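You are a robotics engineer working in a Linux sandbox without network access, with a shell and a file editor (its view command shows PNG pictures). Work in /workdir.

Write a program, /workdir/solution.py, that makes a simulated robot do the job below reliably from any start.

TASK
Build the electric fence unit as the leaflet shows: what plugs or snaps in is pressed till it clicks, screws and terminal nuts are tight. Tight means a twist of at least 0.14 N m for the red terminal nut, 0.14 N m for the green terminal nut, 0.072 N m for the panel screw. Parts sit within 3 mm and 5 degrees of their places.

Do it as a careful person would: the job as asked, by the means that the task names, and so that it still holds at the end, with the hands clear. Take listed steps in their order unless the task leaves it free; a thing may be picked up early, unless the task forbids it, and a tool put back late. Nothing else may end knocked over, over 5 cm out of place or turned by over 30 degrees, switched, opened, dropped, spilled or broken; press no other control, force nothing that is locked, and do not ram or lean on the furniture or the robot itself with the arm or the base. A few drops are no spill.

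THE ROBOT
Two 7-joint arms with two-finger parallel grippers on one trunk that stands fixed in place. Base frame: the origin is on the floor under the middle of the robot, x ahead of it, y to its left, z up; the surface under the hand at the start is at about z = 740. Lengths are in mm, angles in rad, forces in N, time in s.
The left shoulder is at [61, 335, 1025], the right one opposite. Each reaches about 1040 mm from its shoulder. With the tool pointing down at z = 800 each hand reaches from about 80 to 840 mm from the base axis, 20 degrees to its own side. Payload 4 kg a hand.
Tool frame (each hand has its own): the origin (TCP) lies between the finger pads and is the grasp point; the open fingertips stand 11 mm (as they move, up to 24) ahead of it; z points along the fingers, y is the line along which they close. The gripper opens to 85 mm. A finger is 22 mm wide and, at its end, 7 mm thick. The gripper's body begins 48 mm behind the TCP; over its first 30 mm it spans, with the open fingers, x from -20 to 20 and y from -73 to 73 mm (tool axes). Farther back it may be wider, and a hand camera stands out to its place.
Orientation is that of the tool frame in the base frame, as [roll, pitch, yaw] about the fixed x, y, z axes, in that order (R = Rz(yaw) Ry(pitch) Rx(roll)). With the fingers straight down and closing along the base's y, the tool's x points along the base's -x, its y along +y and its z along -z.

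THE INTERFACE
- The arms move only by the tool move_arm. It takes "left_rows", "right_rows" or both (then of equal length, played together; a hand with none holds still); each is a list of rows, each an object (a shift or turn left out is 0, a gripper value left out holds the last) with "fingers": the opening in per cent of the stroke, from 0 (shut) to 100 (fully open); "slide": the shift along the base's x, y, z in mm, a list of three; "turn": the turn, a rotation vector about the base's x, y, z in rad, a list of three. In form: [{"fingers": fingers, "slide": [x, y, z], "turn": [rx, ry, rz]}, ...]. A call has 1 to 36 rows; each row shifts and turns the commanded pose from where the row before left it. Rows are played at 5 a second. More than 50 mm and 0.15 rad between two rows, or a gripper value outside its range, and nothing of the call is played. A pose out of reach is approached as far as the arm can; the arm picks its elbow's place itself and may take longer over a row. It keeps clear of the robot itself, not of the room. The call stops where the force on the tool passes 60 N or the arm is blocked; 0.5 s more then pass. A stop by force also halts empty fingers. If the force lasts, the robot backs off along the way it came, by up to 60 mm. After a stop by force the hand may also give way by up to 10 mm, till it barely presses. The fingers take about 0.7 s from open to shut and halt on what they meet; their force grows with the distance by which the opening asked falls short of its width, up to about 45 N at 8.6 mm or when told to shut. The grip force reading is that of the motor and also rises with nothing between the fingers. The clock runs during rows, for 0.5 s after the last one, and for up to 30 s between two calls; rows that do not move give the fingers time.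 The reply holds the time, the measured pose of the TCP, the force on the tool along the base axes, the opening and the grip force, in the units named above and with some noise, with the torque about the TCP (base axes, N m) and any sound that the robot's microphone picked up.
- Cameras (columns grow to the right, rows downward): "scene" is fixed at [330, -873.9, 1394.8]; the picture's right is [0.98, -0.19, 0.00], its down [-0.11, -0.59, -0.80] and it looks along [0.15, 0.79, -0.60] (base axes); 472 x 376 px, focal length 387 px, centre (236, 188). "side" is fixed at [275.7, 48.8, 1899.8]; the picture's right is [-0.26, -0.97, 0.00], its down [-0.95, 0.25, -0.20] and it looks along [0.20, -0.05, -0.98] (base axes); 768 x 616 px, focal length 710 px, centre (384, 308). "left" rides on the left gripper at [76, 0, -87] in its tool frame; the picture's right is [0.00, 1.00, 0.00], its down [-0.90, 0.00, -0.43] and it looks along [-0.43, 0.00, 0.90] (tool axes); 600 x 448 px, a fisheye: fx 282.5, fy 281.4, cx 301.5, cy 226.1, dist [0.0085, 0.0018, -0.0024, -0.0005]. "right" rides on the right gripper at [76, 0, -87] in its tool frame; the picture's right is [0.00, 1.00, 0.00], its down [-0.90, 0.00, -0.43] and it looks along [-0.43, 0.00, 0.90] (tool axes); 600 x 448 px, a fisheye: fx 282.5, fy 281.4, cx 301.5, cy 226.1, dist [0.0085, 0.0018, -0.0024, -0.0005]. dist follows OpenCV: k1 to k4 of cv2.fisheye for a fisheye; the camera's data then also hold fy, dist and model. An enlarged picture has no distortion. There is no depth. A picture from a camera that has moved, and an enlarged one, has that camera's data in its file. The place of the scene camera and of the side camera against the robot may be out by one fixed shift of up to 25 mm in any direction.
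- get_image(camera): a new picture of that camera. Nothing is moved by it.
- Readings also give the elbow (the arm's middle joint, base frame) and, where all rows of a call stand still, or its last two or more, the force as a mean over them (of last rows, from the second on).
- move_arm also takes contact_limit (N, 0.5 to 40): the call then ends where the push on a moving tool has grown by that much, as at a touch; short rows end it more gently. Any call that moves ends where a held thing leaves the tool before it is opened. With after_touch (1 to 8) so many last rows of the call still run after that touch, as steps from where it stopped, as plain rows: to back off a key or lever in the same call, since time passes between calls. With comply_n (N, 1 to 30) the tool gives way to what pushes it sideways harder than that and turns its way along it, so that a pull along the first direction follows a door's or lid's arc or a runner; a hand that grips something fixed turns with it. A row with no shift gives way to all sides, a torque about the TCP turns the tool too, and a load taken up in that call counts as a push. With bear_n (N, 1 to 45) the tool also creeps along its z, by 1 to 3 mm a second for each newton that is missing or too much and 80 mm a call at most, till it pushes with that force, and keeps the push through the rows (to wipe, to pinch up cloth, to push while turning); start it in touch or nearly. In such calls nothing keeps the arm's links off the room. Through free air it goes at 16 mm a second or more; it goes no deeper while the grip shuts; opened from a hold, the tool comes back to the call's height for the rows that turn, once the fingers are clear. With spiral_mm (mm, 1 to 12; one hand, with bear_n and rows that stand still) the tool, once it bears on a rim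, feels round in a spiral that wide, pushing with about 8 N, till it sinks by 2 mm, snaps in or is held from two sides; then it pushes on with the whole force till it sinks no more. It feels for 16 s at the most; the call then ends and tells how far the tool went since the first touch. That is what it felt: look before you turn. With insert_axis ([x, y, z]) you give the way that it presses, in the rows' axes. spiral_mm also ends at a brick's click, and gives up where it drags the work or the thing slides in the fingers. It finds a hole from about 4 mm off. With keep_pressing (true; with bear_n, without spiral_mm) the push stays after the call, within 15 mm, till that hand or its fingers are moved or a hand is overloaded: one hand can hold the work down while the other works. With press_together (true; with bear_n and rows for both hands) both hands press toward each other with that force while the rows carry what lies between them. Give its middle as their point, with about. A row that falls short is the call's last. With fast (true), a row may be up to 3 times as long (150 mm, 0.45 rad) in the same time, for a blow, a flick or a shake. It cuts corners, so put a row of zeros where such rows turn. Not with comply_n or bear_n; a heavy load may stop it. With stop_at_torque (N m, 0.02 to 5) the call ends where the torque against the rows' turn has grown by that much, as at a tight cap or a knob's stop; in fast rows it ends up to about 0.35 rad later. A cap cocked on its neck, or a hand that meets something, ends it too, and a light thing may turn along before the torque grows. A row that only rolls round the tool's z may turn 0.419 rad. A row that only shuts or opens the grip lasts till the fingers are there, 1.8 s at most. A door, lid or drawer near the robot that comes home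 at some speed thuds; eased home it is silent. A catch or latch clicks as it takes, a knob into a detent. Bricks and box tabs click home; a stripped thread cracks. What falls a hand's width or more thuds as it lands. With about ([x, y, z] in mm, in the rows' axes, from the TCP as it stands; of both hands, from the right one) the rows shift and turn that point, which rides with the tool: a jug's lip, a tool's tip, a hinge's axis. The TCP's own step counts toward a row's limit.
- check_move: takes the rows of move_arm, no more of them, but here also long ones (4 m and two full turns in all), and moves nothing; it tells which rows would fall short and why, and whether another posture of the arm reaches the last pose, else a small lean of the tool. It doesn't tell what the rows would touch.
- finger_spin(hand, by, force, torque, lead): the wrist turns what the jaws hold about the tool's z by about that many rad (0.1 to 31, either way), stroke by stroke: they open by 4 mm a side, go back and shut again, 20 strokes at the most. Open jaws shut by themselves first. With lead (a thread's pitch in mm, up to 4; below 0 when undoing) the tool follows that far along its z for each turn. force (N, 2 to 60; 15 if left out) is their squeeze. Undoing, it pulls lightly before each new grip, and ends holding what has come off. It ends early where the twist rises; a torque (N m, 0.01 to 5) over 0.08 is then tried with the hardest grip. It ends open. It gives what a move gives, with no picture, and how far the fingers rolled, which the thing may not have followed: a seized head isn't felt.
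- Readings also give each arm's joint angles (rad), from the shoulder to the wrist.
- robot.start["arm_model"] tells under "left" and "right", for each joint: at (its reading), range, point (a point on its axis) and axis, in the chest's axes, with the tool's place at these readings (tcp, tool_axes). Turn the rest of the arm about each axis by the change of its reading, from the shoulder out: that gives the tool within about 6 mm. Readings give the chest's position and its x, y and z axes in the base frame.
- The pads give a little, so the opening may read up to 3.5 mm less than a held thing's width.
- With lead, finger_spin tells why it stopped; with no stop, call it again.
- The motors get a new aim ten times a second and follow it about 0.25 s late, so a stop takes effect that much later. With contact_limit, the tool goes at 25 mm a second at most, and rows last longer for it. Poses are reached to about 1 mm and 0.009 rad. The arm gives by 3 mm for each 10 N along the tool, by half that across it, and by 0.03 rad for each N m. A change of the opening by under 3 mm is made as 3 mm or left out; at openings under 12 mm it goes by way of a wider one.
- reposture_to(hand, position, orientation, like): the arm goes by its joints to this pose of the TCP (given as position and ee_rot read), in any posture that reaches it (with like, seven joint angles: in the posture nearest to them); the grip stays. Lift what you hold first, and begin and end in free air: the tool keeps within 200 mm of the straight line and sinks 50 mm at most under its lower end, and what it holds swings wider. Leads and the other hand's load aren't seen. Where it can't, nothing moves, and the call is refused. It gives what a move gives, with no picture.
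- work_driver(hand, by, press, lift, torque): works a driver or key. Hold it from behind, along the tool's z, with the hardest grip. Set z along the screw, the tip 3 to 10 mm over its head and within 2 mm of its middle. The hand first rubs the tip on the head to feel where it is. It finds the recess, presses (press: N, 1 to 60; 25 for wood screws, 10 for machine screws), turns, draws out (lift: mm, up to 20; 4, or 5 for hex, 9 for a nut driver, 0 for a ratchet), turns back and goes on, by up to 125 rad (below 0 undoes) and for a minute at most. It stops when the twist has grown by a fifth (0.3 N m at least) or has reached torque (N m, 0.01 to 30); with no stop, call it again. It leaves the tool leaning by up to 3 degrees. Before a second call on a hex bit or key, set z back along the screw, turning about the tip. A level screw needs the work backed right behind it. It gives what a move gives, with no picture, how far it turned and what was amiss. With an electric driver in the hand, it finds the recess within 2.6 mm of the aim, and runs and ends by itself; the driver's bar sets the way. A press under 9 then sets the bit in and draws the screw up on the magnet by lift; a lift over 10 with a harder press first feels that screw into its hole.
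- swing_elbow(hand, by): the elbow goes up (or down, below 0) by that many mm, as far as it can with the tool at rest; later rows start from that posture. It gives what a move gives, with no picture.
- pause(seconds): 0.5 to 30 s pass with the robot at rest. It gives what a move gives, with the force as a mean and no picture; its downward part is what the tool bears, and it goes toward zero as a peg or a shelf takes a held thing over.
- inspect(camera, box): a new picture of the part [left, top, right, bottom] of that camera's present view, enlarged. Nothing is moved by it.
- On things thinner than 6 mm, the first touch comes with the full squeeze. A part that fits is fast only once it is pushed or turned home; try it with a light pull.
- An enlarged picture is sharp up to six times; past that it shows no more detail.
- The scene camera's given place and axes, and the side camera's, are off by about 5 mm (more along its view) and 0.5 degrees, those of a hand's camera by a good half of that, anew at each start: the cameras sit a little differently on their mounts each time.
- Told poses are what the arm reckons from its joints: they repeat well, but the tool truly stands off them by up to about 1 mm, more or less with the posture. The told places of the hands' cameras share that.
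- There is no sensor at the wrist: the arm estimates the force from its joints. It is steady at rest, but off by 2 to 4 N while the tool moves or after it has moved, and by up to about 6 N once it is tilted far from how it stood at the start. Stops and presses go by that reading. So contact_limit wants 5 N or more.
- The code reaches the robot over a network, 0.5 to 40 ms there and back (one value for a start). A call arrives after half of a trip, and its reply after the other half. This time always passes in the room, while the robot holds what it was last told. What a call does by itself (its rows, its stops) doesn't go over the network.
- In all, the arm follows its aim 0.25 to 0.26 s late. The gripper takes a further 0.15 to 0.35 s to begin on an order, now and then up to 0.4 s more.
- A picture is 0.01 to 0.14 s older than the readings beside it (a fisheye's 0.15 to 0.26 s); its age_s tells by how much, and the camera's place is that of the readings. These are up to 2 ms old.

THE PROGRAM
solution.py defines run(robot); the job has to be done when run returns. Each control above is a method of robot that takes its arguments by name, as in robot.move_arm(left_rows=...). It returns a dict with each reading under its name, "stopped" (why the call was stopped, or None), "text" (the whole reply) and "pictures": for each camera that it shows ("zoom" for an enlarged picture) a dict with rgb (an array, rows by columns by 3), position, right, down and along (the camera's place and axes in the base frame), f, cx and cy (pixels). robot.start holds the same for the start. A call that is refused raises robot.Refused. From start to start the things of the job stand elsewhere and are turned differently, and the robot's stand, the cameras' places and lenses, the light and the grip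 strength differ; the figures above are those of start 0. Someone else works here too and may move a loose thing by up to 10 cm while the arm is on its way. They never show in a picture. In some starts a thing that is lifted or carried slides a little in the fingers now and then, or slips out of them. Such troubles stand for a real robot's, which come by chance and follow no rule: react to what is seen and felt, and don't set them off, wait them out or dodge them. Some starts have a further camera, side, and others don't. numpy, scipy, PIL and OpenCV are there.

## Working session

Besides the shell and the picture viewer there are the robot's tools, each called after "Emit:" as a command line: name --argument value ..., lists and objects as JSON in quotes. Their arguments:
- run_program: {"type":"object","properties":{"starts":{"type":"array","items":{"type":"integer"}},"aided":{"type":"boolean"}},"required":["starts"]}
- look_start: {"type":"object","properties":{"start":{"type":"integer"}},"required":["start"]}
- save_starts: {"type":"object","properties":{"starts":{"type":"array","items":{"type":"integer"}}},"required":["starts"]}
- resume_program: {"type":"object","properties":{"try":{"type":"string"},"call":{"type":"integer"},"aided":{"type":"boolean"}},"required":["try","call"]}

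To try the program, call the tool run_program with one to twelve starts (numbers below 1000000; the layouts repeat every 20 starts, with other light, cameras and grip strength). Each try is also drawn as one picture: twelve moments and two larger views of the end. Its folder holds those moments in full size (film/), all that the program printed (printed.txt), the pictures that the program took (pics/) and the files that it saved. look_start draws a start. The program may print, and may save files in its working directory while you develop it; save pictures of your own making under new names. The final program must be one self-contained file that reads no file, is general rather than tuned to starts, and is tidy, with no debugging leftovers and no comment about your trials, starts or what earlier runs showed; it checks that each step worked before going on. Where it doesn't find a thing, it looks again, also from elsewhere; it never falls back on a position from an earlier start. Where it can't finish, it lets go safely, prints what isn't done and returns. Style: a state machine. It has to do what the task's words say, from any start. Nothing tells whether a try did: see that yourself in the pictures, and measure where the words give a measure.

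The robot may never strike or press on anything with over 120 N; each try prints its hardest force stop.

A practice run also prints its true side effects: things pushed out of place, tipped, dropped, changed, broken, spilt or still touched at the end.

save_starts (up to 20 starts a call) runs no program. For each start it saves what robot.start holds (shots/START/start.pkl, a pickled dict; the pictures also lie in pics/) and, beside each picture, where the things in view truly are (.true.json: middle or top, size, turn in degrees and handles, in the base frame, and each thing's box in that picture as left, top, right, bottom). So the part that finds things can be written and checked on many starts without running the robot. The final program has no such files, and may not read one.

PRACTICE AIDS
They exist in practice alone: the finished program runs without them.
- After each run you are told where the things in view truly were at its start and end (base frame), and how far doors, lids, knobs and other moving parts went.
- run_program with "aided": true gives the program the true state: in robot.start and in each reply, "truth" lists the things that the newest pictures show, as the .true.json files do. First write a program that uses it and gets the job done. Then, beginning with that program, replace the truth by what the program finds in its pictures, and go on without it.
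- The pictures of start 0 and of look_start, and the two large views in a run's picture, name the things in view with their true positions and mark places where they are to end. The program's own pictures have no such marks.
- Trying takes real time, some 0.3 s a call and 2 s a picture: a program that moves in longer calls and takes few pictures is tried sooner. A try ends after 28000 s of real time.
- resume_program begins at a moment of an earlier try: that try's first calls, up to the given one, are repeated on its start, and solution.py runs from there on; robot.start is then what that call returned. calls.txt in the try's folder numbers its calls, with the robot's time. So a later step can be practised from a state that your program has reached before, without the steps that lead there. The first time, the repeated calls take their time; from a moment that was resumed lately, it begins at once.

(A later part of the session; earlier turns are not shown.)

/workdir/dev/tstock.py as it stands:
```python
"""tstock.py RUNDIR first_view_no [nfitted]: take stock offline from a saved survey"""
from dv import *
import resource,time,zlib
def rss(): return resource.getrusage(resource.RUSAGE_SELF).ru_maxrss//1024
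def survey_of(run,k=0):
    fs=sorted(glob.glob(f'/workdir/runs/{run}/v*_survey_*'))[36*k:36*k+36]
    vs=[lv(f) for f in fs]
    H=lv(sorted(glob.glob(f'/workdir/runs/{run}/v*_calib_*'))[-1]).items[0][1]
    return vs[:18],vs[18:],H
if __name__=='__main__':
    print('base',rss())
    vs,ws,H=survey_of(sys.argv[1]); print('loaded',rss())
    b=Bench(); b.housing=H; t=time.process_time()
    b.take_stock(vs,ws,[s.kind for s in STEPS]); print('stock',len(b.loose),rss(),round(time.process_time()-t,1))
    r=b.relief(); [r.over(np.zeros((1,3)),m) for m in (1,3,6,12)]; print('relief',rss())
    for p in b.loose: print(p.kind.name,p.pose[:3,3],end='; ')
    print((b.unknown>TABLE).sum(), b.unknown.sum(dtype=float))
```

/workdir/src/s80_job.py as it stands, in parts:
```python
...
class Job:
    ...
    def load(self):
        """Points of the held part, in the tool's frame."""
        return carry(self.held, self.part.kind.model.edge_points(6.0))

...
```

```bash
cd /workdir && sed -n 301,600p src/s80_job.py; cat dev/dbg.py dev/build.py dev/dv.py dev/ed.py dev/survey_only.py
```

```text
            tool = plan.start @ plan.grasp.tool
        #D else: note('  hidden', round(shown, 2)); keep(self, 'hidden', [view], [(kind.model, plan.start)])
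        hand.trim(tool)
        if not hand.descend(tool, 6):
            self.progress.failed_grasps.append(plan.grasp)
            raise Setback(f"the fingers met something beside the {kind.name}")
        return self.take

    def take(self):
        """Shuts the fingers on the part and lifts it."""
        hand, plan, progress = self.hand, self.plan, self.progress
        if not plan.grasp.fits(hand.grip(0)):
            progress.failed_grasps.append(plan.grasp)
            raise Setback(f"the fingers shut to {hand.opening:.1f} mm on the {self.part.kind.name}")
        self.held = inverse(hand.pose) @ plan.start
        self.bench.loose.remove(self.part)
        self.relief = self.bench.relief()
        progress.takes += 1
        progress.alignments = 0
        hand.rise(20, 8)
        return self.carry

    # Fitting it

    def carry(self):
        """Brings the part over its seat."""
        hand, step = self.hand, self.plan.step
        hover = shifted(self.seat_pose(step) @ self.offset @ inverse(self.held), (step.hover - self.offset[2, 3]) * UP)
        hand.fly(hover, self.relief, load=self.load())
        if not hand.descend(hover):
            raise Setback(f"the hand was stopped over the {step.kind.name}'s seat: {hand.reply['stopped']}")
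        return self.align

    def align(self):
        """Measures how the part sits in the fingers and where its seat is, and lines the two up."""
        hand, step, kind = self.hand, self.plan.step, self.part.kind
        self.progress.alignments += 1
        T, share = self.see_held()
        if not self.plan.grasp.fits(hand.opening) or (share < 0.3 and step.parent is not None):
            raise Setback(f"the {kind.name} is not seen in the fingers")
        parent = None if step.parent is None or kind is PANEL else self.find_parent(step, [(kind.model, T)])[0]
        self.home = self.seat_pose(step, parent) @ self.offset @ inverse(self.held)
        hand.trim(self.home)
        return self.insert

    def insert(self):
        """Lowers the part till it touches, and presses it home. Where that has failed before, it feels for the seat."""
        hand, step, progress = self.hand, self.plan.step, self.progress
        early = self.offset[2, 3]
        drops_in, brink = early > step.let_go[0] + 1, step.entry - early
        hand.clicks = 0
        untouched = hand.descend(shifted(self.home, (0 if drops_in else -3) * UP), brink + 7, 7)
        #D note('  touch', round(self.proud(), 1), untouched)
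        if not self.plan.grasp.fits(hand.opening):
            raise Setback(f"the {step.kind.name} has left the fingers")
        if step.parent is None or (drops_in and untouched):
            return self.release
        if self.proud() > brink + 3:
            return self.withdraw

        def on_brink():
            return not hand.clicks and self.proud() > max(brink - 3, 3)

        force = 18 if step.snaps else 6 if step.thread else 12
        hand.press(force)
        #D note('  pressed', 0, round(self.proud(), 1), hand.clicks, hand.position - self.home[:3, 3])
        for spiral in (2.5, 5.0)[:progress.alignments - 1]:
            if on_brink():
                hand.press(max(force, 10), spiral_mm=spiral)
                hand.press(force)
                #D note('  pressed', spiral, round(self.proud(), 1), hand.clicks, hand.position - self.home[:3, 3])
        for force in (SNAP_FORCE, SNAP_FORCE + 8) if step.snaps else ():
            if not hand.clicks and not on_brink():
                hand.press(force)
                #D note('  pressed', force, round(self.proud(), 1), hand.clicks, hand.position - self.home[:3, 3])
        progress.fast = step.snaps and hand.clicks > 0
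        if not progress.fast and (self.proud() > 3 or (step.snaps or progress.alignments > 1) and self.beside_seat()):
            return self.withdraw
        if drops_in and self.proud() < -1:
            hand.rise(-self.proud())
        return self.release

    def withdraw(self):
        """Lifts a part that has not gone in, to line it up anew."""
        step, progress = self.plan.step, self.progress
        self.hand.rise(max(step.hover - self.offset[2, 3] - self.proud(), 5), 8)
        if progress.alignments < MOST_ALIGNMENTS:
            return self.align
        progress.failed_grasps.append(self.plan.grasp)
        raise Setback(f"the {step.kind.name} does not go into its seat")

    def release(self):
        """Lets go and draws the fingers straight up."""
        step = self.plan.step
        self.let_go(self.seat_pose(step))
        self.progress.in_seat = step.parent is not None
        self.hand.rise(step.hover + 5, 12)
        return self.secure if self.progress.in_seat else self.sight

    def secure(self):
        """Chooses what the part in its seat still needs."""
        step = self.todo[0]
        if self.progress.fast or not (step.snaps or step.thread):
            return self.verify
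        return self.push if step.snaps else self.tighten

    def push(self):
        """Presses a part that has not clicked with the shut fingertips; takes it anew if it does not go home."""
        self.touch_top()
        hand, progress = self.hand, self.progress
        hand.clicks = 0
        if self.proud() < self.todo[0].entry + 2:
            hand.press(SNAP_FORCE + 6)
        proud = self.proud()
        #D note('  pushed', round(proud, 1), hand.clicks)
        progress.fast = progress.in_seat = hand.clicks > 0 or abs(proud) < 1.5
        hand.rise(30, 10)
        if progress.fast:
            return self.verify
        self.part.pose = shifted(self.part.pose, proud * UP)
        return self.prepare

    def tighten(self):
        """Brings the hand that can stand straightest over a screw or a nut there."""
        step = self.todo[0]
        grip = step.kind.grips[0]

        def tool_over(hand, parent=None):
            point = carry(self.seat_pose(step, parent), grip.point)
            T = tool_pose(point + (tip_length(grip.width) - grip.depths[0]) * UP, hand.bearing(point) + math.pi)
            return hand.within_reach(T, point, (REACH[0], REACH[1] - 3))

        hand = self.use(min(self.hands_in_turn(), key=lambda hand: round(np.linalg.norm(yaw_and_lean(tool_over(hand))[1]) / 0.02)))
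        hand.fly(shifted(tool_over(hand), 45 * UP), self.relief, grip.width + OPEN_TO_TAKE)
        self.home = tool_over(hand, self.find_parent(step)[0])
        return self.straddle

    def straddle(self):
        """Shuts the fingers on the screw or the nut. A screw's head is so low that they must all but touch the panel."""
        hand, step, progress = self.hand, self.todo[0], self.progress
        hand.trim(self.home)
        if step.kind is SCREW:
            if hand.descend(shifted(self.home, -3 * UP), 10, 6) or self.proud() > 4.5:
                raise Setback("the fingers do not reach the panel beside the screw")
            #D note('  panel felt', round(self.proud(), 1))
            hand.rise(1 if progress.turned else 4)
        elif not hand.descend(shifted(self.home, step.thread.left_after(progress.turned) * UP), 6):
            raise Setback(f"the fingers met something beside the {step.kind.name}")
        if not -3.5 < hand.grip(0) - step.kind.grips[0].width < 2.5:
            progress.in_seat = hand.opening > 2
            raise Setback(f"the fingers shut to {hand.opening:.1f} mm on the {step.kind.name}")
        if not progress.turned:
            hand.press(6)
        return self.turn

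    def turn(self):
        """Runs it down its thread for a while. It is tight once it holds the twist without turning on. Where the
        fingers slip on it short of the full twist, four fifths of that will do."""
        hand, step, progress = self.hand, self.todo[0], self.progress
        thread = step.thread
        torque = thread.torque * (1 if progress.stalls < 2 and progress.turned < 1.15 * thread.angle else 0.82)
        lead = 0.05 if step.kind is SCREW and progress.turned else np.clip(thread.left_after(progress.turned) / 3, 0.05, thread.pitch)
        reply = hand.spin(by=19, force=20, torque=torque, lead=float(lead))
        stalled = "twist" in str(reply["stopped"])
        progress.turned += max(reply["fingers rolled"], 0.01)
        progress.stalls += stalled
        progress.spins += 1
        #D note('  spin', round(torque, 3), reply['fingers rolled'], round(progress.turned, 1), 'over home', round(self.proud(), 1), reply['stopped'])
        above = shifted(self.home, 18 * UP)
        hand.grip(step.kind.grips[0].width + OPEN_TO_TAKE)
        hand.go(hand.path(hand.pose, above, hand.yaw, hand.winding(above)))
        hand.raise_elbow()
        if stalled and reply["fingers rolled"] < 0.15:
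            return self.gauge
        if progress.spins % 8:
            return self.straddle
        progress.turned *= progress.stalls > 0
        raise Setback(f"the {step.kind.name} is not yet tight")

    def gauge(self):
        """Feels whether a screw or a nut that has come tight early is all the way down."""
        step = self.todo[0]
        if self.progress.turned < 0.7 * step.thread.angle:
            self.touch_top()
            if self.proud() > 2:
                raise Setback(f"the {step.kind.name} is stuck short of its seat")
        self.hand.rise(25)
        self.progress.fast = True
        return self.verify

    def verify(self):
        """Looks whether the part sits in its seat; from other sides too, where that is not plain."""
        hand, step, part, progress = self.hand, self.todo[0], self.part, self.progress
        model, spin = part.kind.model, 0.05 if part.kind.symmetry else 0
        for twist in (np.clip(hand.twist(hand.pose), -2.6, 2.6), 0.7, -0.7):
            if part.kind is PANEL:
                parent, view = None, self.view_housing(300, twist)
            else:
                hand.fly(hand.viewpoint(part.middle, 170 + part.kind.size.max(), twist, aside=0.42), self.relief, STROKE)
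                parent, view = self.find_parent(step)
            seat = self.seat_pose(step, parent)
            T = search_pose([view], model, seat, (5, 5, 0, spin))
            T, share = fit_pose([view], model, T, (2, 2, 3 if part.kind.size.max() > 40 else 0.01, 0.01, 0.01, spin))
            #D note('  verify', part.kind.name, (T - seat)[:3, 3], turn_between(seat, T) / DEG, round(share, 2)); keep(self, 'verify', [view], [(model, T)])
            if share > 0.35 if progress.fast else share > 0.55 and np.linalg.norm((T - seat)[:3, 3]) < 3.2:
                self.bench.loose.remove(part)
                self.bench.fitted.append((part.kind, self.bench.seat_of(step.parent) @ step.seat))
                self.todo.pop(0)
                self.progress = Progress()
                return self.choose
        progress.in_seat = progress.fast = False
        if share < 0.45:
            raise Setback(f"the {part.kind.name} is not seen in its seat")
        part.pose = T
        return self.prepare

    # When things go wrong

    def recover(self):
        """Gets the hand free and clear, and goes back to what is known."""
        hand, part = self.hand, self.part
        if any(hand.mount is NOMINAL_MOUNT for hand in self.hands):
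            return self.locate
        hand.play([], rest=4)
        if self.held is not None and hand.opening > 2:
            return self.put_back
        if self.held is not None:
            self.let_go(hand.pose @ self.held)
        elif self.plan is not None and hand.opening < self.plan.grasp.width + 3:
            hand.grip(self.plan.grasp.width + OPEN_TO_LEAVE)
        if hand.position[2] < TABLE + 200:
            hand.back_off(50)
        if self.progress.in_seat:
            return self.secure
        if part not in self.bench.loose:
            return self.survey
        self.bench.lose(part)
        return self.search

    def put_back(self):
        """Sets the held part down where it came from."""
        hand, plan = self.hand, self.plan
        goal = plan.start @ plan.grasp.tool
        hand.fly(shifted(goal, 25 * UP), self.relief, load=self.load())
        hand.trim(goal)
        hand.descend(shifted(goal, -2 * UP), 15, 7)
        self.let_go(plan.start)
        hand.rise(30, 12)
        return self.sight

    def stop(self):
        """Sets down what is still held, takes the hands clear, and says what is not done."""
        hand = self.hand
        try:
            if self.held is not None:
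                hand.descend(shifted(hand.pose, (TABLE + 15 - hand.position[2]) * UP))
                self.let_go(hand.pose @ self.held)
            self.park()
        except (Setback, self.robot.Refused) as setback:
            print(f"stop: {setback}")
        if self.todo:
            print("Not fitted: " + ", ".join(step.kind.name for step in self.todo) + ".")
        else:
            print("The fence unit is built.")


def run(robot):
    Job(robot).run()
import pickle, time as _time, traceback, base64, zlib
np.set_printoptions(precision=2, suppress=True, linewidth=200)
_D = dict(t=0.0, n=0, t0=_time.time())
def _log(*a):
    with open('log.txt', 'a') as f: print(*a, file=f)
def _state(job):
    b = job.bench
    return dict(housing=b.housing, fitted=[(k.name, T) for k, T in b.fitted], loose=[(p.kind.name, p.pose, p.sure) for p in b.loose], rack=b.rack,
                table=b.table, unknown=b.unknown, todo=len(job.todo), hand=job.hand.name, t=_D['t'], hands={h.name: (h.mount, h.table_rgb, h.shoulder) for h in job.hands})
def note(*a, job=None):
    _log(f"{_D['t']:.0f}", *a, *([f'[real {_time.time()-_D["t0"]:.0f} cpu {_time.process_time():.0f} MB {__import__("resource").getrusage(0).ru_maxrss//1024}]'] if job and a[1] == 'choose' else []))
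    if job is not None and a[1] == 'choose':
        open(f"state_{_D['t']:06.1f}_{len(STEPS)-len(job.todo):02d}.z", 'wb').write(zlib.compress(pickle.dumps(_state(job))))
def trace(h, r):
    _D['t'] = r.get('time', _D['t'])
    extra = {k: v for k, v in r.items() if v is not None and not k.startswith(('left_', 'right_', 'chest', 'arm_')) and k not in ('text', 'pictures', 'time') and 'joints allow' not in k}
    _log(f"      ~{_D['t']:.1f}", h.name[0], h.position.round(1), 'F', h.force, 'w', h.opening, 'tw', round(h.twist(h.pose), 1), 'q', np.array(r[h.name + '_joint angles']).round(1), extra or '')
def keep(job, name, views, items):
    for v in views if job.todo else ():
        _D['n'] += 1
        f = f"v{_D['n']:03d}_{name}_{job.todo[0].kind.name.replace(' ', '')}"
        pickle.dump(dict(jpg=cv2.imencode('.jpg', v.image.rgb, [1, 96])[1], lens=vars(v.lens), tool=v.tool, camera=v.camera, table_rgb=v.image.table_rgb, opening=job.hand.opening,
                         items=[(_name(m), T) for m, T in items or []], blockers=[(_name(m), T) for m, T in v.blockers], held=job.held), open(f + '.vw', 'wb'))
def _kinds(): return {k.name: k for k in globals().values() if isinstance(k, Kind)}
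def _name(m):
    for k in _kinds().values():
        if k.model is m: return k.name
    return 'rack' if m is RACK else 'empty' if m is EMPTY_HOUSING else 'fingers'
RESUME = None
import os
if 'FAST' in globals():
    def tighten(self):
        self.progress.fast = True; return self.verify
    Job.tighten = tighten
    MOST_SETBACKS = 5
    _stop = Job.stop
    def stop(self):
        if len(self.todo) > 1 and self.todo[0].kind not in (PANEL, BOARD) and self.held is None and self.bench.housing is not None:
            note('SKIPPED', self.todo.pop(0).kind.name); self.progress = Progress()
            return self.choose
        return _stop(self)
    Job.stop = stop
def run(robot):
    try:
        if RESUME is None: return Job(robot).run()
        st = pickle.loads(zlib.decompress(base64.b64decode(RESUME))); K = _kinds()
        class R:
            def __init__(s): s.start = dict(robot.start); s.start.setdefault('arm_model', {n: {'point': [None, v[2] - np.array(robot.start['chest position'])]} for n, v in st['hands'].items()})
            def __getattr__(s, k): return getattr(robot, k)
        job = Job(R()); b = job.bench
        b.housing, b.rack, b.table, b.unknown = st['housing'], st['rack'], st['table'], st['unknown']
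        b.fitted = [(K[n], T) for n, T in st['fitted']]
        for n, T, known in st['loose']: b.loose.append(Part(K[n], T, known))
        for h in job.hands:
            h.mount, h.table_rgb, _ = st['hands'][h.name]
            if h.name == st['hand']: job.hand = h
        job.todo = job.todo[len(STEPS) - st['todo']:][:RESUME_STEPS]; job.relief = b.relief(); job.state = job.choose; job.run()
    except Exception:
        _log(traceback.format_exc()); raise
"""build.py [-d] [-r STATEFILE NSTEPS] [tails]: -d enables the '#D ' lines and adds dev/dbg.py"""
import sys,glob,re,base64,os
args=sys.argv[1:]; dbg='-d' in args; args=[a for a in args if a!='-d']; tail=''
if '-r' in args:
    i=args.index('-r'); f=glob.glob(args[i+1])[0]; n=int(args[i+2]); del args[i:i+3]; dbg=True
    tail=f"\nRESUME = {base64.b64encode(open(f,'rb').read())!r}\nRESUME_STEPS = {n}\n"
    t=float(os.path.basename(f).split('_')[1]); calls=[l.split() for l in open(os.path.dirname(f)+'/calls.txt')]
    print('resume at call',[c[0] for c in calls if c[-1] in('move_arm','swing_elbow') and float(c[1])<=t+0.06][-1])
mods=sorted(glob.glob('/workdir/src/s*.py'))
src='\n\n'.join(open(f).read().strip('\n')+'\n' for f in mods)
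src=re.sub(r'(?m)^( *)#D ',r'\1',src) if dbg else re.sub(r'(?m)^ *#D .*\n','',src)
if '-f' in args: args.remove('-f'); src+='\nFAST = 1\n'
for t in (['dbg'] if dbg else [])+args: src+='\n\n'+open(f'/workdir/dev/{t}.py').read()
src+=tail
open('/workdir/solution.py','w').write(src); compile(src,'solution.py','exec'); print(len(src.splitlines()),'lines')
"""dev loader: exec the src modules, plus drawing helpers"""
import glob,pickle,sys,os
sys.path.insert(0,'/workdir/dev')
for f in sorted(glob.glob('/workdir/src/s*.py')):
    exec(compile(open(f).read(),f,'exec'),globals())
from mont import mont
View.rgb=property(lambda v:v.image.rgb)
np.set_printoptions(precision=2,suppress=True,linewidth=200)
_a=0.445
MOUNT0=np.eye(4); MOUNT0[:3,:3]=np.array([[0,1,0],[-np.cos(_a),0,-np.sin(_a)],[-np.sin(_a),0,np.cos(_a)]]).T; MOUNT0[:3,3]=(76.3,0,-87.4)
def told(p):
    T=np.eye(4); T[:3,:3]=Rotation.from_matrix(np.stack([p['right'],p['down'],p['along']],1)).as_matrix(); T[:3,3]=p['position']; return T
def draw(view,items,up=1,gamma=0.8,crop=None):
    im=(255*(view.rgb/255.)**gamma).astype(np.uint8)
    if up!=1: im=cv2.resize(im,None,fx=up,fy=up,interpolation=cv2.INTER_CUBIC)
    allu=[]
    for model,T in items:
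        o=Outline(view,model,T,3.0/up*1.5)
        for u in o.uv:
            q=np.round((u+0.5)*up-0.5).astype(int); im[q[1],q[0]]=(255,0,255)
        allu.append((o.uv+.5)*up)
    if crop is not None and len(np.vstack(allu)):
        u=np.vstack(allu); c=(u.min(0)+u.max(0))/2; x,y=np.clip(c-crop/2,0,np.array(im.shape[1::-1])-crop).astype(int); im=im[y:y+crop,x:x+crop]
    return im
def mount(pos,rv):
    M=pose(turn=np.array(rv)/1000)@MOUNT0; M[:3,3]=pos; return M
M0={'right':mount((75.7,0.8,-88.2),(-2.97,1.84,1.56)),'left':mount((75.6,0,-87.9),(-1.8,1.7,1.7))}
def v6(n,h):
    p=pickle.load(open(f'/workdir/runs/006_start0/{n}.pkl','rb')); tool=told(p)@inverse(MOUNT0)
    tool[:3,3]-={'right':(-.35,-.4,.3),'left':(-.75,-.8,-.45)}[h]
    return View(p,tool@M0[h])
def ortho_grid(v,T,hx,hy,z,res,step):
    X,Y=np.meshgrid(np.arange(hx,-hx,-res),np.arange(hy,-hy,-res),indexing='ij')
    im=sample(v.rgb,v.project(carry(T,np.stack([X,Y,0*X+z],-1)))).astype(np.uint8).copy()
    for a in np.arange(-(hx//step)*step,hx,step):
        r=min(int((hx-a)/res),len(im)-1); im[r,::5]=(255,0,255); cv2.putText(im,f'{a:g}',(0,r),0,0.35,(0,0,255))
    for a in np.arange(-(hy//step)*step,hy,step):
        c=min(int((hy-a)/res),im.shape[1]-1); im[::5,c]=(255,0,255); cv2.putText(im,f'{a:g}',(c,10),0,0.35,(0,0,255))
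    return im
def ldpk(f):
    rgb,lens,cam,tool,Ts=pickle.load(open(f if f[0]=='/' else '/workdir/runs/'+f+'.pk','rb'))
    v=View(dict(rgb=rgb,f=1,cx=0,cy=0),cam); vars(v.lens).update(lens); v.tool=tool; v.Ts=Ts; return v
def draw2(view,items,gamma=0.8,col=(255,0,255)):
    im=(255*(view.rgb/255.)**gamma).astype(np.uint8)
    for m,T in items:
        for u in np.round(Outline(view,m,T,6).uv).astype(int): im[u[1]:u[1]+2,u[0]:u[0]+2]=col
    return im
def truth(s):
    import json
    out={}
    for f in glob.glob(f'/workdir/shots/{s%20}/pics/*.true.json'):
        d=json.load(open(f))
        for t in d['things']: out[(t['name'],*t['centre'])]=t
    return list(out.values())
def housing_of(s):
    t=[t for t in truth(s) if t['name'].endswith('fuse')][0]
    return flat_pose(t['centre'][0]+175,t['centre'][1]+(225 if t['name'][0]=='r' else 265),740)
def ldvw(f):
    d=pickle.load(open(f if f[0]=='/' else '/workdir/runs/'+f+'.vw','rb'))
    rgb=cv2.imdecode(d['png'],1); t=table_colour(rgb)
    v=View(dict(rgb=rgb,f=1,cx=0,cy=0),d['camera'],(),TABLE_RGB if t is None else t); vars(v.lens).update(d['lens']); v.tool=d['tool']; v.handname=d['hand']; v.extra=d
    v.blockers=[(gripper_model(d['opening'],False),v.tool)]
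    return v

PAL={'table':(0,70,50),'wood':(110,80,40),'metal':(120,120,200),'white':(200,200,200),'grey':(255,255,255),'black':(0,0,0),'red':(255,0,0),'gold':(150,150,0),'orange':(255,120,0),'amber':(255,190,0),'yellow':(255,255,0),'green':(0,255,0),'blue':(0,80,255)}
def classes(v):
    im=np.zeros_like(v.rgb); im[:]=(255,0,255)
    for k in ('wood','metal','white','grey','black','table','red','gold','orange','amber','yellow','green','blue'): im[v.mask(k)]=PAL[k]
    return im

KINDS={k.name:k for k in list(globals().values()) if isinstance(k,Kind)}
def _model(n,opening): return KINDS[n].model if n in KINDS else RACK if n=='rack' else EMPTY_HOUSING if n=='empty' else gripper_model(round(opening),False)
def lv(f):
    """load a debug view written by dbg.keep; f may be a glob below runs/"""
    f=sorted(glob.glob(f if f[0]=='/' else '/workdir/runs/'+f))[0]; d=pickle.load(open(f,'rb'))
    v=View(dict(rgb=cv2.imdecode(d['jpg'],1),f=1,cx=0,cy=0),d['camera'],(),d['table_rgb']); vars(v.lens).update(d['lens']); v.tool=d['tool']
    v.blockers=[(_model(n,d['opening']),T) for n,T in d['blockers']]; v.items=[(_model(n,d['opening']),T) for n,T in d['items']]; v.names=[n for n,_ in d['items']]
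    v.held=d['held']; v.opening=d['opening']; v.file=os.path.basename(f)[:-3]; return v
def show(files,cols=3,size=420,overlay=True,out='/workdir/pics/m.png'):
    import PIL.Image
    ims=[]
    for f in files:
        v=lv(f) if isinstance(f,str) else f
        im=draw2(v,v.items if overlay else []); s=size/max(im.shape[:2]); im=cv2.resize(im,None,fx=s,fy=s,interpolation=cv2.INTER_AREA)
        c=np.zeros((size,size,3),np.uint8); c[:im.shape[0],:im.shape[1]]=im; cv2.putText(c,getattr(v,'file',''),(2,12),0,0.45,(255,255,0)); ims.append(c)
    while len(ims)%cols: ims.append(0*ims[0])
    PIL.Image.fromarray(np.vstack([np.hstack(ims[i:i+cols]) for i in range(0,len(ims),cols)])).save(out)
def debug(fn=print):
    """enable the '#D note' lines of s50..s70 in this module"""
    import re
    globals()['note']=fn
    for f in ('s50_find','s60_bench','s70_plan'):
        exec(compile(re.sub(r'(?m)^( *)#D ',r'\1',open(f'/workdir/src/{f}.py').read()),f,'exec'),globals())
def sub(f,a,b,n=1):
    f='/workdir/src/'+[x for x in __import__('os').listdir('/workdir/src') if x.startswith(f)][0] if f[0]=='s' and len(f)==3 else f
    s=open(f).read(); assert s.count(a)>=1,(f,a); assert n==0 or s.count(a)==1,(f,a,'many'); open(f,'w').write(s.replace(a,b))
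Job.choose = lambda self: None
Job.choose.__name__ = 'choose'
```

```bash
cd /workdir && ls runs | tail -45 | tr '\n' ' '; echo; grep -H "SETBACK" runs/02[4-8]*/log.txt | cut -c1-200; df -h . | tail -1
```

```text
021_start23 021_start24 021_start25 021_start27 021_start28 021_start29 021_start30 022_start20 023_start0 024_start20 024_start23 024_start30 025_start31 025_start32 025_start33 025_start34 025_start35 025_start36 025_start37 025_start38 025_start39 025_start41 025_start42 025_start44 026_start46 026_start47 026_start48 026_start49 026_start51 026_start52 026_start57 026_start58 026_start61 026_start62 027_start58 028_start66 028_start68 028_start69 028_start71 028_start72 028_start74 028_start77 028_start78 028_start81 028_start82 
runs/024_start20/log.txt:54 SETBACK the left camera's views of the housing differ by 2.4 mm
runs/024_start20/log.txt:107 SETBACK the left camera's views of the housing differ by 2.5 mm
runs/024_start23/log.txt:321 SETBACK the relay is no longer where it was
runs/024_start23/log.txt:478 SETBACK the relay does not go into its seat
runs/024_start23/log.txt:489 SETBACK the hand was stopped over the relay's seat: stopped in row 23 (right hand): the force on the tool changed by as much as was asked; the commanded pose now lies on t
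runs/024_start23/log.txt:494 SETBACK the hand was stopped over the relay's seat: stopped in row 8 (right hand): the force on the tool changed by as much as was asked; the commanded pose now lies on th
runs/024_start23/log.txt:499 SETBACK the hand was stopped over the relay's seat: stopped in row 7 (right hand): the force on the tool changed by as much as was asked; the commanded pose now lies on th
runs/024_start23/log.txt:504 SETBACK the hand was stopped over the relay's seat: stopped in row 8 (right hand): the force on the tool changed by as much as was asked; the commanded pose now lies on th
runs/024_start30/log.txt:1173 SETBACK the screw does not get tight
runs/024_start30/log.txt:1307 SETBACK the fingers do not reach the panel beside the screw
runs/025_start35/log.txt:98 SETBACK the transformer is no longer where it was
runs/026_start58/log.txt:76 SETBACK the left hand was stopped: out of reach
runs/026_start58/log.txt:92 SETBACK the left hand was stopped: out of reach
runs/026_start58/log.txt:112 SETBACK the left hand was stopped: out of reach
runs/026_start58/log.txt:130 SETBACK the left hand was stopped: out of reach
runs/026_start58/log.txt:148 SETBACK the left hand was stopped: out of reach
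runs/026_start58/log.txt:165 SETBACK the left hand was stopped: out of reach
runs/026_start58/log.txt:184 SETBACK the left hand was stopped: out of reach
runs/026_start58/log.txt:203 SETBACK the left hand was stopped: out of reach
runs/028_start66/log.txt:306 SETBACK the board is no longer where it was
runs/028_start68/log.txt:236 SETBACK the left hand was stopped: stopped in row 3 (left hand): the held thing left the tool; the commanded pose is now the measured one
runs/028_start68/log.txt:537 SETBACK the siren has left the fingers
runs/028_start68/log.txt:556 SETBACK the siren is no longer where it was
runs/028_start68/log.txt:632 SETBACK the siren is no longer where it was
runs/028_start68/log.txt:660 SETBACK the siren is no longer where it was
runs/028_start68/log.txt:737 SETBACK the siren is no longer where it was
runs/028_start68/log.txt:765 SETBACK the siren is no longer where it was
runs/028_start68/log.txt:844 SETBACK the siren is no longer where it was
runs/028_start68/log.txt:869 SETBACK the siren is no longer where it was
runs/028_start69/log.txt:769 SETBACK the screw is not yet tight
runs/028_start71/log.txt:466 SETBACK the right hand was stopped: stopped in row 1 (right hand): the held thing left the tool; the commanded pose is now the measured one
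runs/028_start71/log.txt:942 SETBACK the screw is no longer where it was
runs/028_start72/log.txt:443 SETBACK the relay is no longer where it was
runs/028_start72/log.txt:861 SETBACK the fingers shut to 9.2 mm on the red fuse
runs/028_start74/log.txt:149 SETBACK the right hand was stopped: stopped in row 3 (right hand): the arm was blocked; the commanded pose is now the measured one
runs/028_start74/log.txt:192 SETBACK the right hand was stopped: stopped in row 3 (right hand): the arm was blocked; the commanded pose is now the measured one
runs/028_start74/log.txt:194 SETBACK the right hand was stopped: stopped in row 3 (right hand): the arm was blocked; the commanded pose is now the measured one
runs/028_start74/log.txt:615 SETBACK no hand can take the red fuse to its seat
runs/028_start74/log.txt:649 SETBACK no hand can take the red fuse to its seat
runs/028_start77/log.txt:233 SETBACK the left hand was stopped: stopped in row 3 (left hand): the held thing left the tool; the commanded pose is now the measured one
runs/028_start77/log.txt:746 SETBACK the fingers do not reach the panel beside the screw
runs/028_start77/log.txt:1057 SETBACK the screw is not yet tight
runs/028_start77/log.txt:1652 SETBACK the left hand was stopped: stopped in row 10 (left hand): the held thing left the tool; the commanded pose is now the measured one
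runs/028_start77/log.txt:1828 SETBACK the right hand was stopped: stopped in row 6 (right hand): the held thing left the tool; the commanded pose is now the measured one
runs/028_start77/log.txt:2020 SETBACK the black rocker is no longer where it was
runs/028_start77/log.txt:2088 SETBACK the black rocker does not go into its seat
runs/028_start77/log.txt:2143 SETBACK the left hand was stopped: stopped in row 18 (left hand): the held thing left the tool; the commanded pose is now the measured one
runs/028_start77/log.txt:2186 SETBACK the fingers shut to 22.3 mm on the black rocker
runs/028_start77/log.txt:2376 SETBACK the fingers shut to 22.1 mm on the black rocker
runs/028_start77/log.txt:2415 SETBACK the fingers shut to 22.1 mm on the black rocker
runs/028_start77/log.txt:2506 SETBACK the fingers shut to 22.1 mm on the black rocker
runs/028_start81/log.txt:1461 SETBACK the right hand was stopped: out of reach
runs/028_start81/log.txt:1464 SETBACK the right hand was stopped: out of reach
runs/028_start81/log.txt:1466 SETBACK the right hand was stopped: out of reach
runs/028_start81/log.txt:1468 SETBACK the right hand was stopped: out of reach
runs/028_start81/log.txt:1471 SETBACK the right hand was stopped: out of reach
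runs/028_start81/log.txt:1473 SETBACK the right hand was stopped: out of reach
runs/028_start81/log.txt:1475 SETBACK the right hand was stopped: out of reach
runs/028_start81/log.txt:1478 SETBACK the right hand was stopped: out of reach
runs/028_start82/log.txt:305 SETBACK the board is not seen in its seat
/dev/vda        252G  5.0G   77G   7% /
```

```bash
cd /workdir && python3 dev/build.py -d && cat dev/sumlog.py dev/sv.py && ls shots/0/pics && python3 -c "
import json;d=json.load(open('shots/0/pics/'+[f for f in __import__('os').listdir('shots/0/pics') if 'true' in f][0]));print({k:(v if k!='things' else v[:3]) for k,v in d.items()})"
```

```text
2237 lines
"""sumlog.py RUNDIR: one line per step"""
import sys,re
for run in sys.argv[1:]:
    print('---',run); line=''
    for l in open(f'/workdir/runs/{run}/log.txt'):
        if l.startswith('      ~'): continue
        l=re.sub(r'\s+',' ',l.strip()).replace('[ ','[').replace(' ]',']'); l=re.sub(r'(\.\d)\d+',r'\1',l); t,_,r=l.partition(' ')
        if r.startswith('== choose'):
            print(line); line=t+' '+re.sub(r' \[real.*','',r[10:])+':'
        elif r.startswith('plan'): line+=' |'+re.sub(r' lean.*| grasp.*','',r[4:]).replace("('via', array(",'via').replace('))','')
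        elif r.startswith('in hand'): line+=' H'+re.sub(r' size cue \S+ turn','',r[7:])
        elif r.startswith('touch'): line+=' T'+r[6:].replace(' True','').replace(' False','!')
        elif r.startswith('pressed'): line+=' P'+r[7:]
        elif r.startswith('verify'): line+=' V'+re.sub(r'^verify [a-z ]+','',r)
        elif r.startswith(('SETBACK','SKIP','spin','cannot','blade','push','Traceback','fetch','rest')): line+=' <'+r[:90]+'>'
    print(line)
"""sv.py RUNDIR cols size n1 n2 ... [-n] : montage of debug views"""
from dv import *
a=[x for x in sys.argv[1:] if x!='-n']
show([f'{a[0]}/v{int(n):03d}_*' for n in a[3:]],int(a[1]),int(a[2]),'-n' not in sys.argv)
000_left.json
000_left.png
000_left.true.json
000_right.json
000_right.png
000_right.true.json
000_scene.json
000_scene.png
000_scene.true.json
000_side.json
000_side.png
000_side.true.json
{'time_s': 0.0, 'things': [{'name': 'battery pack', 'centre': [439.0, 191.0, 767.0], 'size': [70.0, 38.0, 54.0], 'yaw': 95.0, 'tilt': 0, 'foot_top_z': [740.0, 794.0], 'box': [254, 356, 305, 394]}, {'name': 'pulse capacitor', 'centre': [723.0, 9.0, 764.0], 'size': [54.0, 30.0, 48.0], 'yaw': 47.0, 'tilt': 0, 'foot_top_z': [740.0, 788.0], 'box': [330, 166, 366, 199]}, {'name': 'pulse transformer', 'centre': [665.0, -491.0, 766.0], 'size': [50.0, 44.0, 53.0], 'yaw': -16.0, 'tilt': 0, 'foot_top_z': [740.0, 793.0], 'box': [624, 126, 661, 165]}]}
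```

```bash
cd /workdir && for spec in "68 236" "68 537" "71 466" "77 233" "77 1652" "77 1828" "77 2143"; do set -- $spec; echo "--- $1 $2"; grep -n "^$2 SETBACK" runs/028_start$1/log.txt | cut -d: -f1 | while read n; do sed -n "$((n-11)),$((n))p" runs/028_start$1/log.txt | cut -c1-170; done; done
```

```text
--- 68 236
217   holds 225 50 50
217   plan left direct cost 3.9 grasp 2.0 30 lean [ 4.3  -4.12  0.  ] [-6.   -0.02  0.  ]
217 == approach capacitor
      ~229.5 l [515.9 396.3 843.2] F [ 0.2  0.3 -0.2] w 37.6 tw 0.7 q [-0.3  0.6 -0.2  1.8  0.3  0.7 -0.9] 
230   hover [ 0.34 -0.02 -0.22] -0.0 0.92
      ~232.6 l [515.1 396.1 799.9] F [ 0.8 -0.1  0.6] w 37.6 tw 0.7 q [-0.2  0.7 -0.2  1.9  0.4  0.6 -1. ] 
233 == take capacitor
      ~233.7 l [515.3 396.  801. ] F [-0.3 -1.2  0.5] w 30.0 tw 0.7 q [-0.2  0.6 -0.2  1.9  0.4  0.6 -1. ] 
      ~234.9 l [514.9 396.8 821.2] F [-0.8 -0.9 -3.4] w 30.0 tw 0.7 q [-0.3  0.6 -0.2  1.9  0.3  0.6 -1. ] 
235 == carry capacitor
      ~236.3 l [515.1 396.1 900.2] F [-2.9 -0.5 -1.2] w 0.0 tw 0.7 q [-0.3  0.5 -0.3  1.8  0.3  0.8 -0.9] {'stopped': 'stopped in row 3 (left hand): the held thing left t
236 SETBACK the left hand was stopped: stopped in row 3 (left hand): the held thing left the tool; the commanded pose is now the measured one
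--- 68 537
      ~527.2 r [648.4  34.3 884.8] F [-0.6 -0.8 -1.1] w 41.2 tw -0.9 q [ 0.7  1.   0.5  0.7 -0.4  1.4 -0.7] 
527 == align siren
      ~527.9 r [648.4  34.3 884.8] F [-0.6 -0.9 -0.9] w 41.2 tw -0.9 q [ 0.7  1.   0.5  0.7 -0.4  1.4 -0.7] 
528   in hand [-0.07  0.55 -0.13] raw -0.3 [-0.    0.31  0.24] 0.9 0.9
528   parent [-0.09 -1.04 -0.06] 0.19 0.95
      ~529.8 r [648.4  32.1 884. ] F [-1.2 -0.2  0.1] w 41.2 tw -0.9 q [ 0.7  1.   0.5  0.7 -0.4  1.4 -0.7] 
      ~531.1 r [647.4  32.5 885. ] F [-1.6 -0.6 -1.5] w 41.2 tw -0.9 q [ 0.7  1.   0.5  0.7 -0.4  1.4 -0.7] 
      ~532.4 r [648.5  32.8 885.2] F [-0.9  0.3 -1.1] w 41.2 tw -0.9 q [ 0.7  1.   0.5  0.7 -0.4  1.4 -0.7] 
532 == insert siren
      ~536.7 r [648.3  31.9 811.2] F [-2.7 -0.7 -0.2] w 30.0 tw -0.9 q [ 0.8  1.1  0.5  0.9 -0.4  1.2 -0.7] {'stopped': 'stopped in row 20 (right hand): the held thing le
537   touch 6.0 False
537 SETBACK the siren has left the fingers
--- 71 466
454 == approach yellow fuse
      ~457.6 r [ 415.7 -314.1  824.7] F [-0.6  0.5  1.1] w 27.2 tw 1.5 q [-0.5  0.6 -0.7  2.1  0.6  0.7  0.9] 
458   hover [-0.22 -0.18 -0.66] -0.2 1.0
      ~459.1 r [ 415.6 -315.1  824.4] F [-0.4  0.4  1.2] w 27.2 tw 1.5 q [-0.5  0.6 -0.7  2.1  0.6  0.7  0.9] 
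      ~460.4 r [ 415.5 -314.7  825. ] F [-0.2 -0.5  0.5] w 27.2 tw 1.5 q [-0.5  0.6 -0.7  2.1  0.6  0.7  0.9] 
      ~463.1 r [ 415.6 -314.9  784.1] F [-0.8  0.8  1. ] w 27.2 tw 1.5 q [-0.4  0.7 -0.6  2.1  0.7  0.6  0.8] 
463 == take yellow fuse
      ~464.4 r [ 415.5 -315.   785.1] F [-0.5  1.   0.7] w 18.9 tw 1.5 q [-0.4  0.7 -0.6  2.1  0.7  0.6  0.8] 
      ~465.6 r [ 416.1 -314.6  804.9] F [ 0.6  0.8 -1.3] w 18.4 tw 1.5 q [-0.4  0.6 -0.7  2.1  0.7  0.6  0.9] 
466 == carry yellow fuse
      ~466.2 r [ 416.1 -314.7  809.9] F [ 0.4  0.8 -0.5] w 0.0 tw 1.5 q [-0.4  0.6 -0.7  2.1  0.7  0.6  0.9] {'stopped': 'stopped in row 1 (right hand): the held thing le
466 SETBACK the right hand was stopped: stopped in row 1 (right hand): the held thing left the tool; the commanded pose is now the measured one
--- 77 233
219   plan left direct cost 1.0 grasp 0.0 38 lean [-0.02  0.31  0.  ] [0. 0. 0.]
219 == approach battery
      ~222.4 l [529.8 267.6 847.3] F [ 0.3 -1.6  0.8] w 46.4 tw -1.0 q [-0.3  0.8 -0.8  1.7  0.6  1.   0.5] 
222   hover [-0.46  0.52 -0.33] 0.3 0.86
      ~224.0 l [529.6 269.7 847.8] F [ 0.2 -0.5 -0.4] w 46.4 tw -1.0 q [-0.3  0.8 -0.8  1.7  0.6  1.   0.5] 
      ~225.3 l [529.1 268.2 847.4] F [-0.3 -0.1  0.1] w 46.4 tw -1.0 q [-0.3  0.8 -0.8  1.7  0.6  1.   0.5] 
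      ~226.6 l [529.  269.2 847.1] F [ 0.8 -0.1 -0.4] w 46.4 tw -1.0 q [-0.3  0.8 -0.8  1.7  0.6  1.   0.5] 
      ~229.7 l [529.2 269.  798.6] F [ 0.4 -0.4 -0.5] w 46.4 tw -1.0 q [-0.3  0.8 -0.7  1.7  0.7  0.9  0.4] 
230 == take battery
      ~231.3 l [529.2 269.1 798.8] F [ 0.7 -1.2 -0.6] w 37.9 tw -1.0 q [-0.3  0.8 -0.7  1.7  0.7  0.9  0.4] 
      ~232.8 l [529.4 269.  818.8] F [ 2.7 -0.9 -0.7] w 0.0 tw -1.0 q [-0.3  0.8 -0.7  1.7  0.7  0.9  0.4] {'stopped': 'stopped in row 3 (left hand): the held thing left 
233 SETBACK the left hand was stopped: stopped in row 3 (left hand): the held thing left the tool; the commanded pose is now the measured one
--- 77 1652
1640   plan left direct cost 3.7 grasp 2.8 24 lean [-0.05 -0.12  0.  ] [-0. -0.  0.]
1640 == approach black rocker
      ~1642.6 l [555.4 -41.3 841.7] F [ 0.2 -1.5 -1. ] w 32.4 tw 0.1 q [ 0.5  0.9 -0.4  1.1  0.3  1.2 -0.3] 
1643   hover [-0.1  -0.46  0.44] 0.0 0.96
      ~1646.6 l [555.1 -41.3 780.7] F [ 1.   0.2 -0.7] w 32.4 tw 0.1 q [ 0.5  1.  -0.3  1.1  0.3  1.  -0.3] 
1647 == take black rocker
      ~1647.7 l [555.5 -41.2 781.4] F [ 1.8 -0.5  0.9] w 20.8 tw 0.1 q [ 0.5  1.  -0.3  1.1  0.3  1.  -0.3] 
      ~1648.8 l [555.4 -41.1 800.9] F [-0.5 -0.6 -0.1] w 20.8 tw 0.1 q [ 0.5  1.  -0.3  1.1  0.3  1.1 -0.3] 
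1649 == carry black rocker
      ~1650.0 l [555.  -40.7 877.8] F [ 1.5 -0.3 -0.8] w 20.8 tw 0.1 q [ 0.5  0.9 -0.4  1.   0.3  1.2 -0.3] 
      ~1652.4 l [603.4  73.2 881.4] F [ 1.  -1.6 -1.8] w 0.0 tw 1.2 q [ 0.4  0.8 -0.1  1.1  0.1  1.2 -1.2] {'stopped': 'stopped in row 10 (left hand): the held thing left
1652 SETBACK the left hand was stopped: stopped in row 10 (left hand): the held thing left the tool; the commanded pose is now the measured one
--- 77 1828
1816   hover [ 0.38  0.36 -0.44] -0.0 0.89
      ~1817.5 r [ 579.4 -165.7  817.3] F [-1.2 -0.1  1.2] w 31.6 tw 0.5 q [ 0.1  0.7 -0.3  1.7  0.2  0.6  0.4] 
      ~1818.8 r [ 580.1 -166.2  817.4] F [-0.9 -0.1  0.8] w 31.6 tw 0.5 q [ 0.1  0.7 -0.3  1.7  0.2  0.6  0.4] 
      ~1820.1 r [ 579.5 -165.6  816.6] F [-1.6 -0.9 -0.1] w 31.6 tw 0.5 q [ 0.1  0.7 -0.3  1.7  0.2  0.6  0.4] 
      ~1822.8 r [ 579.  -166.1  779.6] F [-1.1  0.5 -0.3] w 31.6 tw 0.5 q [ 0.1  0.8 -0.3  1.7  0.2  0.5  0.4] 
1823 == take black rocker
      ~1823.9 r [ 579.3 -165.8  779.8] F [-1.2 -0.5 -0.5] w 24.0 tw 0.5 q [ 0.1  0.8 -0.3  1.7  0.2  0.5  0.4] 
      ~1825.0 r [ 578.9 -166.   800. ] F [-1.9  1.1  0. ] w 24.0 tw 0.5 q [ 0.1  0.8 -0.3  1.7  0.2  0.5  0.4] 
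1825 == carry black rocker
      ~1826.5 r [ 579.  -165.1  897. ] F [-2.2  0.3  0.8] w 24.0 tw 0.5 q [ 0.   0.6 -0.3  1.6  0.1  0.8  0.4] 
      ~1828.3 r [613.    3.8 895.7] F [-2.  -1.4  0.3] w 0.0 tw 0.7 q [ 0.3  0.9 -0.4  1.1  0.2  1.1  0.6] {'stopped': 'stopped in row 6 (right hand): the held thing left
1828 SETBACK the right hand was stopped: stopped in row 6 (right hand): the held thing left the tool; the commanded pose is now the measured one
--- 77 2143
2120 == approach black rocker
      ~2131.2 l [663.9 763.4 818.2] F [-0.6 -0.5 -1.1] w 31.9 tw -0.6 q [-0.7  1.3 -0.1  0.4  0.1  1.4  0.6] 
2131   hover [-2.73  0.36  1.67] 1.4 0.33
      ~2132.7 l [660.9 764.8 817.9] F [ 0.1 -0.3 -1.5] w 31.9 tw -0.6 q [-0.7  1.3 -0.1  0.4  0.1  1.4  0.6] 
      ~2135.3 l [661.5 764.5 778.3] F [-1.  -0.3 -2.6] w 31.9 tw -0.6 q [-0.7  1.3 -0.2  0.4  0.1  1.3  0.5] 
2135 == take black rocker
      ~2136.5 l [661.5 764.5 778.5] F [-0.6  0.1 -2.3] w 24.0 tw -0.6 q [-0.7  1.3 -0.2  0.4  0.1  1.3  0.5] 
      ~2137.6 l [661.2 764.6 798.3] F [ 0.5  0.9 -1.9] w 24.0 tw -0.6 q [-0.7  1.3 -0.2  0.4  0.1  1.4  0.5] 
2138 == carry black rocker
      ~2138.9 l [661.4 764.3 888.9] F [-0.2 -1.  -1. ] w 24.0 tw -0.6 q [-0.7  1.2 -0.2  0.3  0.1  1.6  0.6] 
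      ~2143.0 l [643.9 256.2 888.1] F [ 0.2 -1.  -1.9] w 0.0 tw -1.1 q [-0.1  0.8 -0.5  1.2  0.3  1.1  0.9] {'stopped': 'stopped in row 18 (left hand): the held thing lef
2143 SETBACK the left hand was stopped: stopped in row 18 (left hand): the held thing left the tool; the commanded pose is now the measured one
```

```bash
cd /workdir && cat dev/tplan.py dev/tfind.py; python3 - <<'E'
import json,glob
names=set()
for f in glob.glob('shots/*/pics/*.true.json'):
    d=json.load(open(f)); names|={t['name'] for t in d['things']}
print(sorted(names))
print([len(json.load(open(f))['things']) for f in glob.glob('shots/3/pics/*.true.json')])
E
```

```text
from dv import *
import time
K=KINDS
def fake(name):
    h=Hand.__new__(Hand); h.name=name; h.side=1 if name=='left' else -1; h.shoulder=np.array([61,335*h.side,1025.]); h.mount=NOMINAL_MOUNT; return h
hands=[fake('right'),fake('left')]
def load(s):
    H,loose,rack,table,unk=pickle.load(open(f'/workdir/dev/found{s}.pk','rb'))
    b=Bench(); b.housing=H; b.loose=[Part(K[n],T,True) for n,T in loose]; b.rack=rack; b.table=table; b.unknown=unk; return b
def lean(T): return round(np.linalg.norm(yaw_and_lean(T)[1])/DEG)
def chain(b,part,st):
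    out=[]
    for _ in range(4):
        for tier,(c,th) in enumerate(((1,False),(.6,False),(.6,True),(0,True))):
            pl=Planner(hands,b,part,c,th); p=next(pl.plans(st,lambda p:0),None)
            if p: break
        if p is None: return out+[f'NONE({len(pl.takes)},{len(pl.seat_holds(st))})'],99
        out.append('*'*tier+f'{p.hand.name[0]}{p.cost:.0f}:{lean(p.start@p.grasp.tool)}/{lean(p.goal@p.grasp.tool)}'+('' if p.step.parent else f'>{lean_of(p.goal)/DEG:.0f}'))
        if p.step.parent: return out,p.cost+10*(len(out)>1)
        part.pose=p.goal
        if 1.95<lean_of(p.goal)<2.2: return out+['tumble'],50
    return out+['LOOP'],99
def plan_all(b,fall=None,rng=None):
    out=[]
    for st in STEPS:
        t=time.time(); parent=b.pose_of(st.parent)
        part=min((p for p in b.loose if p.kind is st.kind),key=lambda p:np.linalg.norm(p.pose[:3,3]-carry(parent,st.seat[:3,3])))
        if fall is None:
            c,cost=chain(b,part,st)
            if cost>8 or '*' in c[0]: out.append(f'{st.kind.name[:5]}:'+','.join(c))
        elif st.kind.name in fall:
            spots=[s for s,r in b.free_spots(b.relief(part),st.kind.size.max()/2+15) if np.linalg.norm(s-part.middle[:2])<160]
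            for rest in st.kind.rests[1:]:
                t=time.time(); T=flat_pose(0,0,0,rng.uniform(0,6.28))@rest; part.pose=shifted(T,(*spots[rng.integers(len(spots))],0)-carry(T,st.kind.model.middle)*(1,1,0))
                c,cost=chain(b,part,st); print(f'   {st.kind.name} tilt {lean_of(rest)/DEG:.0f}',*c,f'[{time.time()-t:.0f}s]',flush=True)
        if st.snaps:
            top=carry(parent@st.seat,st.kind.model.high[2]*UP)
            if not pushing_poses(hands,b.relief(part),top): out.append('nopush:'+st.kind.name)
        b.loose.remove(part); b.fitted.append((st.kind,b.seat_of(st.parent)@st.seat))
    print(' '.join(out),flush=True)
if __name__=='__main__':
  fall=sys.argv[1].split(',') if not sys.argv[1].isdigit() else None
  for s in map(int,sys.argv[1+bool(fall):]):
    b=load(s); print(s,b.housing[:2,3].round(),end=' '); plan_all(b,fall and [n for n in K if any(f in n for f in fall)],np.random.default_rng(s))
def upto(b,n):
    for st in STEPS[:n]:
        seat=carry(b.pose_of(st.parent),st.seat[:3,3])
        b.loose.remove(min((p for p in b.loose if p.kind is st.kind),key=lambda p:np.linalg.norm(p.pose[:3,3]-seat))); b.fitted.append((st.kind,b.seat_of(st.parent)@st.seat))
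def picture(b,part=None,out='/workdir/pics/m.png',c=None,half=150):
    import PIL.Image
    r=b.relief(); h=np.clip((r.widened[0]/10-TABLE)*4,0,255).astype(np.uint8); im=np.dstack([h,h,h]); u=(b.unknown>TABLE).repeat(CELL,0).repeat(CELL,1); im[u,2]=0; im[u,0]=np.maximum(im[u,0],100)
    if part is not None:
        i,j=(part.middle[:2]-MAP_CORNER).astype(int); cv2.circle(im,(j,i),18,(0,255,0)); im=im[i-half:i+half,j-half:j+half]
    return im[::-1,::-1]
def why(b,part,r,n=5,grasps=None):
    rows=[]; kind=part.kind
    for g in grasps or top_grasps(kind):
        for turn in kind.turns:
            tool=part.pose@turn@g.tool; ok=[h.name[0] for h in hands if h.can_take(tool) and h.can_take(shifted(tool,20*UP))]
            if not ok or abs(tool[2,1])>0.1: continue
            p,k=gripper_points(g.width+OPEN_TO_TAKE); w=carry(tool,p)-np.where(k,1,.4)[:,None]*UP
            r.over(w,1); i,j=np.round(w[:,:2]-MAP_CORNER).astype(int).T; e=r.widened[1][i,j]/10-w[:,2]
            rows.append((e.max(),f'w{g.width} lean{yaw_and_lean(tool)[1]/DEG} yaw{yaw_and_lean(tool)[0]/DEG:.0f} {ok} hit{e.max():.1f} tool{p[e.argmax()]} at{w[e.argmax()]-(*part.middle[:2],TABLE)}'))
    for x in sorted(rows)[:n]: print('   ',x[1])
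from dv import *
from tstock import survey_of
import time
MM=pickle.load(open('/workdir/dev/mounts.pk','rb'))
def survey(s):
    """views, wide views, housing"""
    run=[r for r in glob.glob(f'/workdir/runs/02[4-9]_start{s}')+glob.glob(f'/workdir/runs/0[3-9]?_start{s}') if len(glob.glob(r+'/v*_survey_*'))>=36]
    if run:
        vs,ws,H=survey_of(os.path.basename(run[0])); last=TABLE_RGB
        for v in vs+ws:
            t=table_colour(v.rgb); last=last if t is None else t; v.image=Image(v.rgb,last)
        return vs,ws,H
    vs=[ldvw(f) for f in sorted(glob.glob(f'/workdir/runs/02[01]_start{s}/s_*.vw'))]
    for v in vs: v.camera=v.tool@MM[s][v.handname][1]
    return [v for v in vs if v.lens.dist is None],[v for v in vs if v.lens.dist is not None],MM[s]['right'][0]
def regain(vs,level):
    g=level/np.mean([v.image.table_rgb[1]*255 for v in vs]); rng=np.random.default_rng(0)
    for v in vs:
        rgb=np.clip(v.rgb*g+rng.normal(0,2 if g<1 else 0,v.rgb.shape),0,255).astype(np.uint8); t=table_colour(rgb); v.image=Image(rgb,v.image.table_rgb*g if t is None else t)
if __name__=='__main__':
  level=float(os.environ.get('LEVEL',0)); notes=[]; debug(lambda *a:notes.append(a))
  for s in map(int,sys.argv[1:]):
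    vs,ws,H=survey(s); t=time.time(); notes.clear()
    if level: regain(vs+ws,level)
    b=Bench(); b.housing=H; b.take_stock(vs,ws,[st.kind for st in STEPS])
    old=pickle.load(open(f'/workdir/dev/found{s}.pk','rb'))[1] if os.path.exists(f'/workdir/dev/found{s}.pk') else []
    diff=[p.kind.name for p in b.loose if not any(n==p.kind.name and np.linalg.norm(T[:3,3]-p.pose[:3,3])<3 for n,T in old)]
    print(s,len(vs),len(ws),len(b.loose),round(time.time()-t,1),'s missing',[k.name for k in {st.kind for st in STEPS} if sum(p.kind is k for p in b.loose)<sum(st.kind is k for st in STEPS)],'diff',diff if old else '-',
          'low',[(a[1],float(a[-1])) for a in notes if a[0]=='stock' and a[-1]<0.6],'unk',int((b.unknown>TABLE).sum()),flush=True)
    if not level: pickle.dump((H,[(p.kind.name,p.pose) for p in b.loose],b.rack,b.table,b.unknown),open(f'/workdir/dev/found{s}.pk','wb'))
['battery pack', 'control board', 'fence unit panel', 'panel screw', 'plug-in relay', 'pulse capacitor', 'pulse lamp', 'pulse transformer', 'rate knob', 'red fuse', 'rocker switch', 'round siren', 'voltage display', 'yellow fuse']
[16, 16, 16, 16]
```

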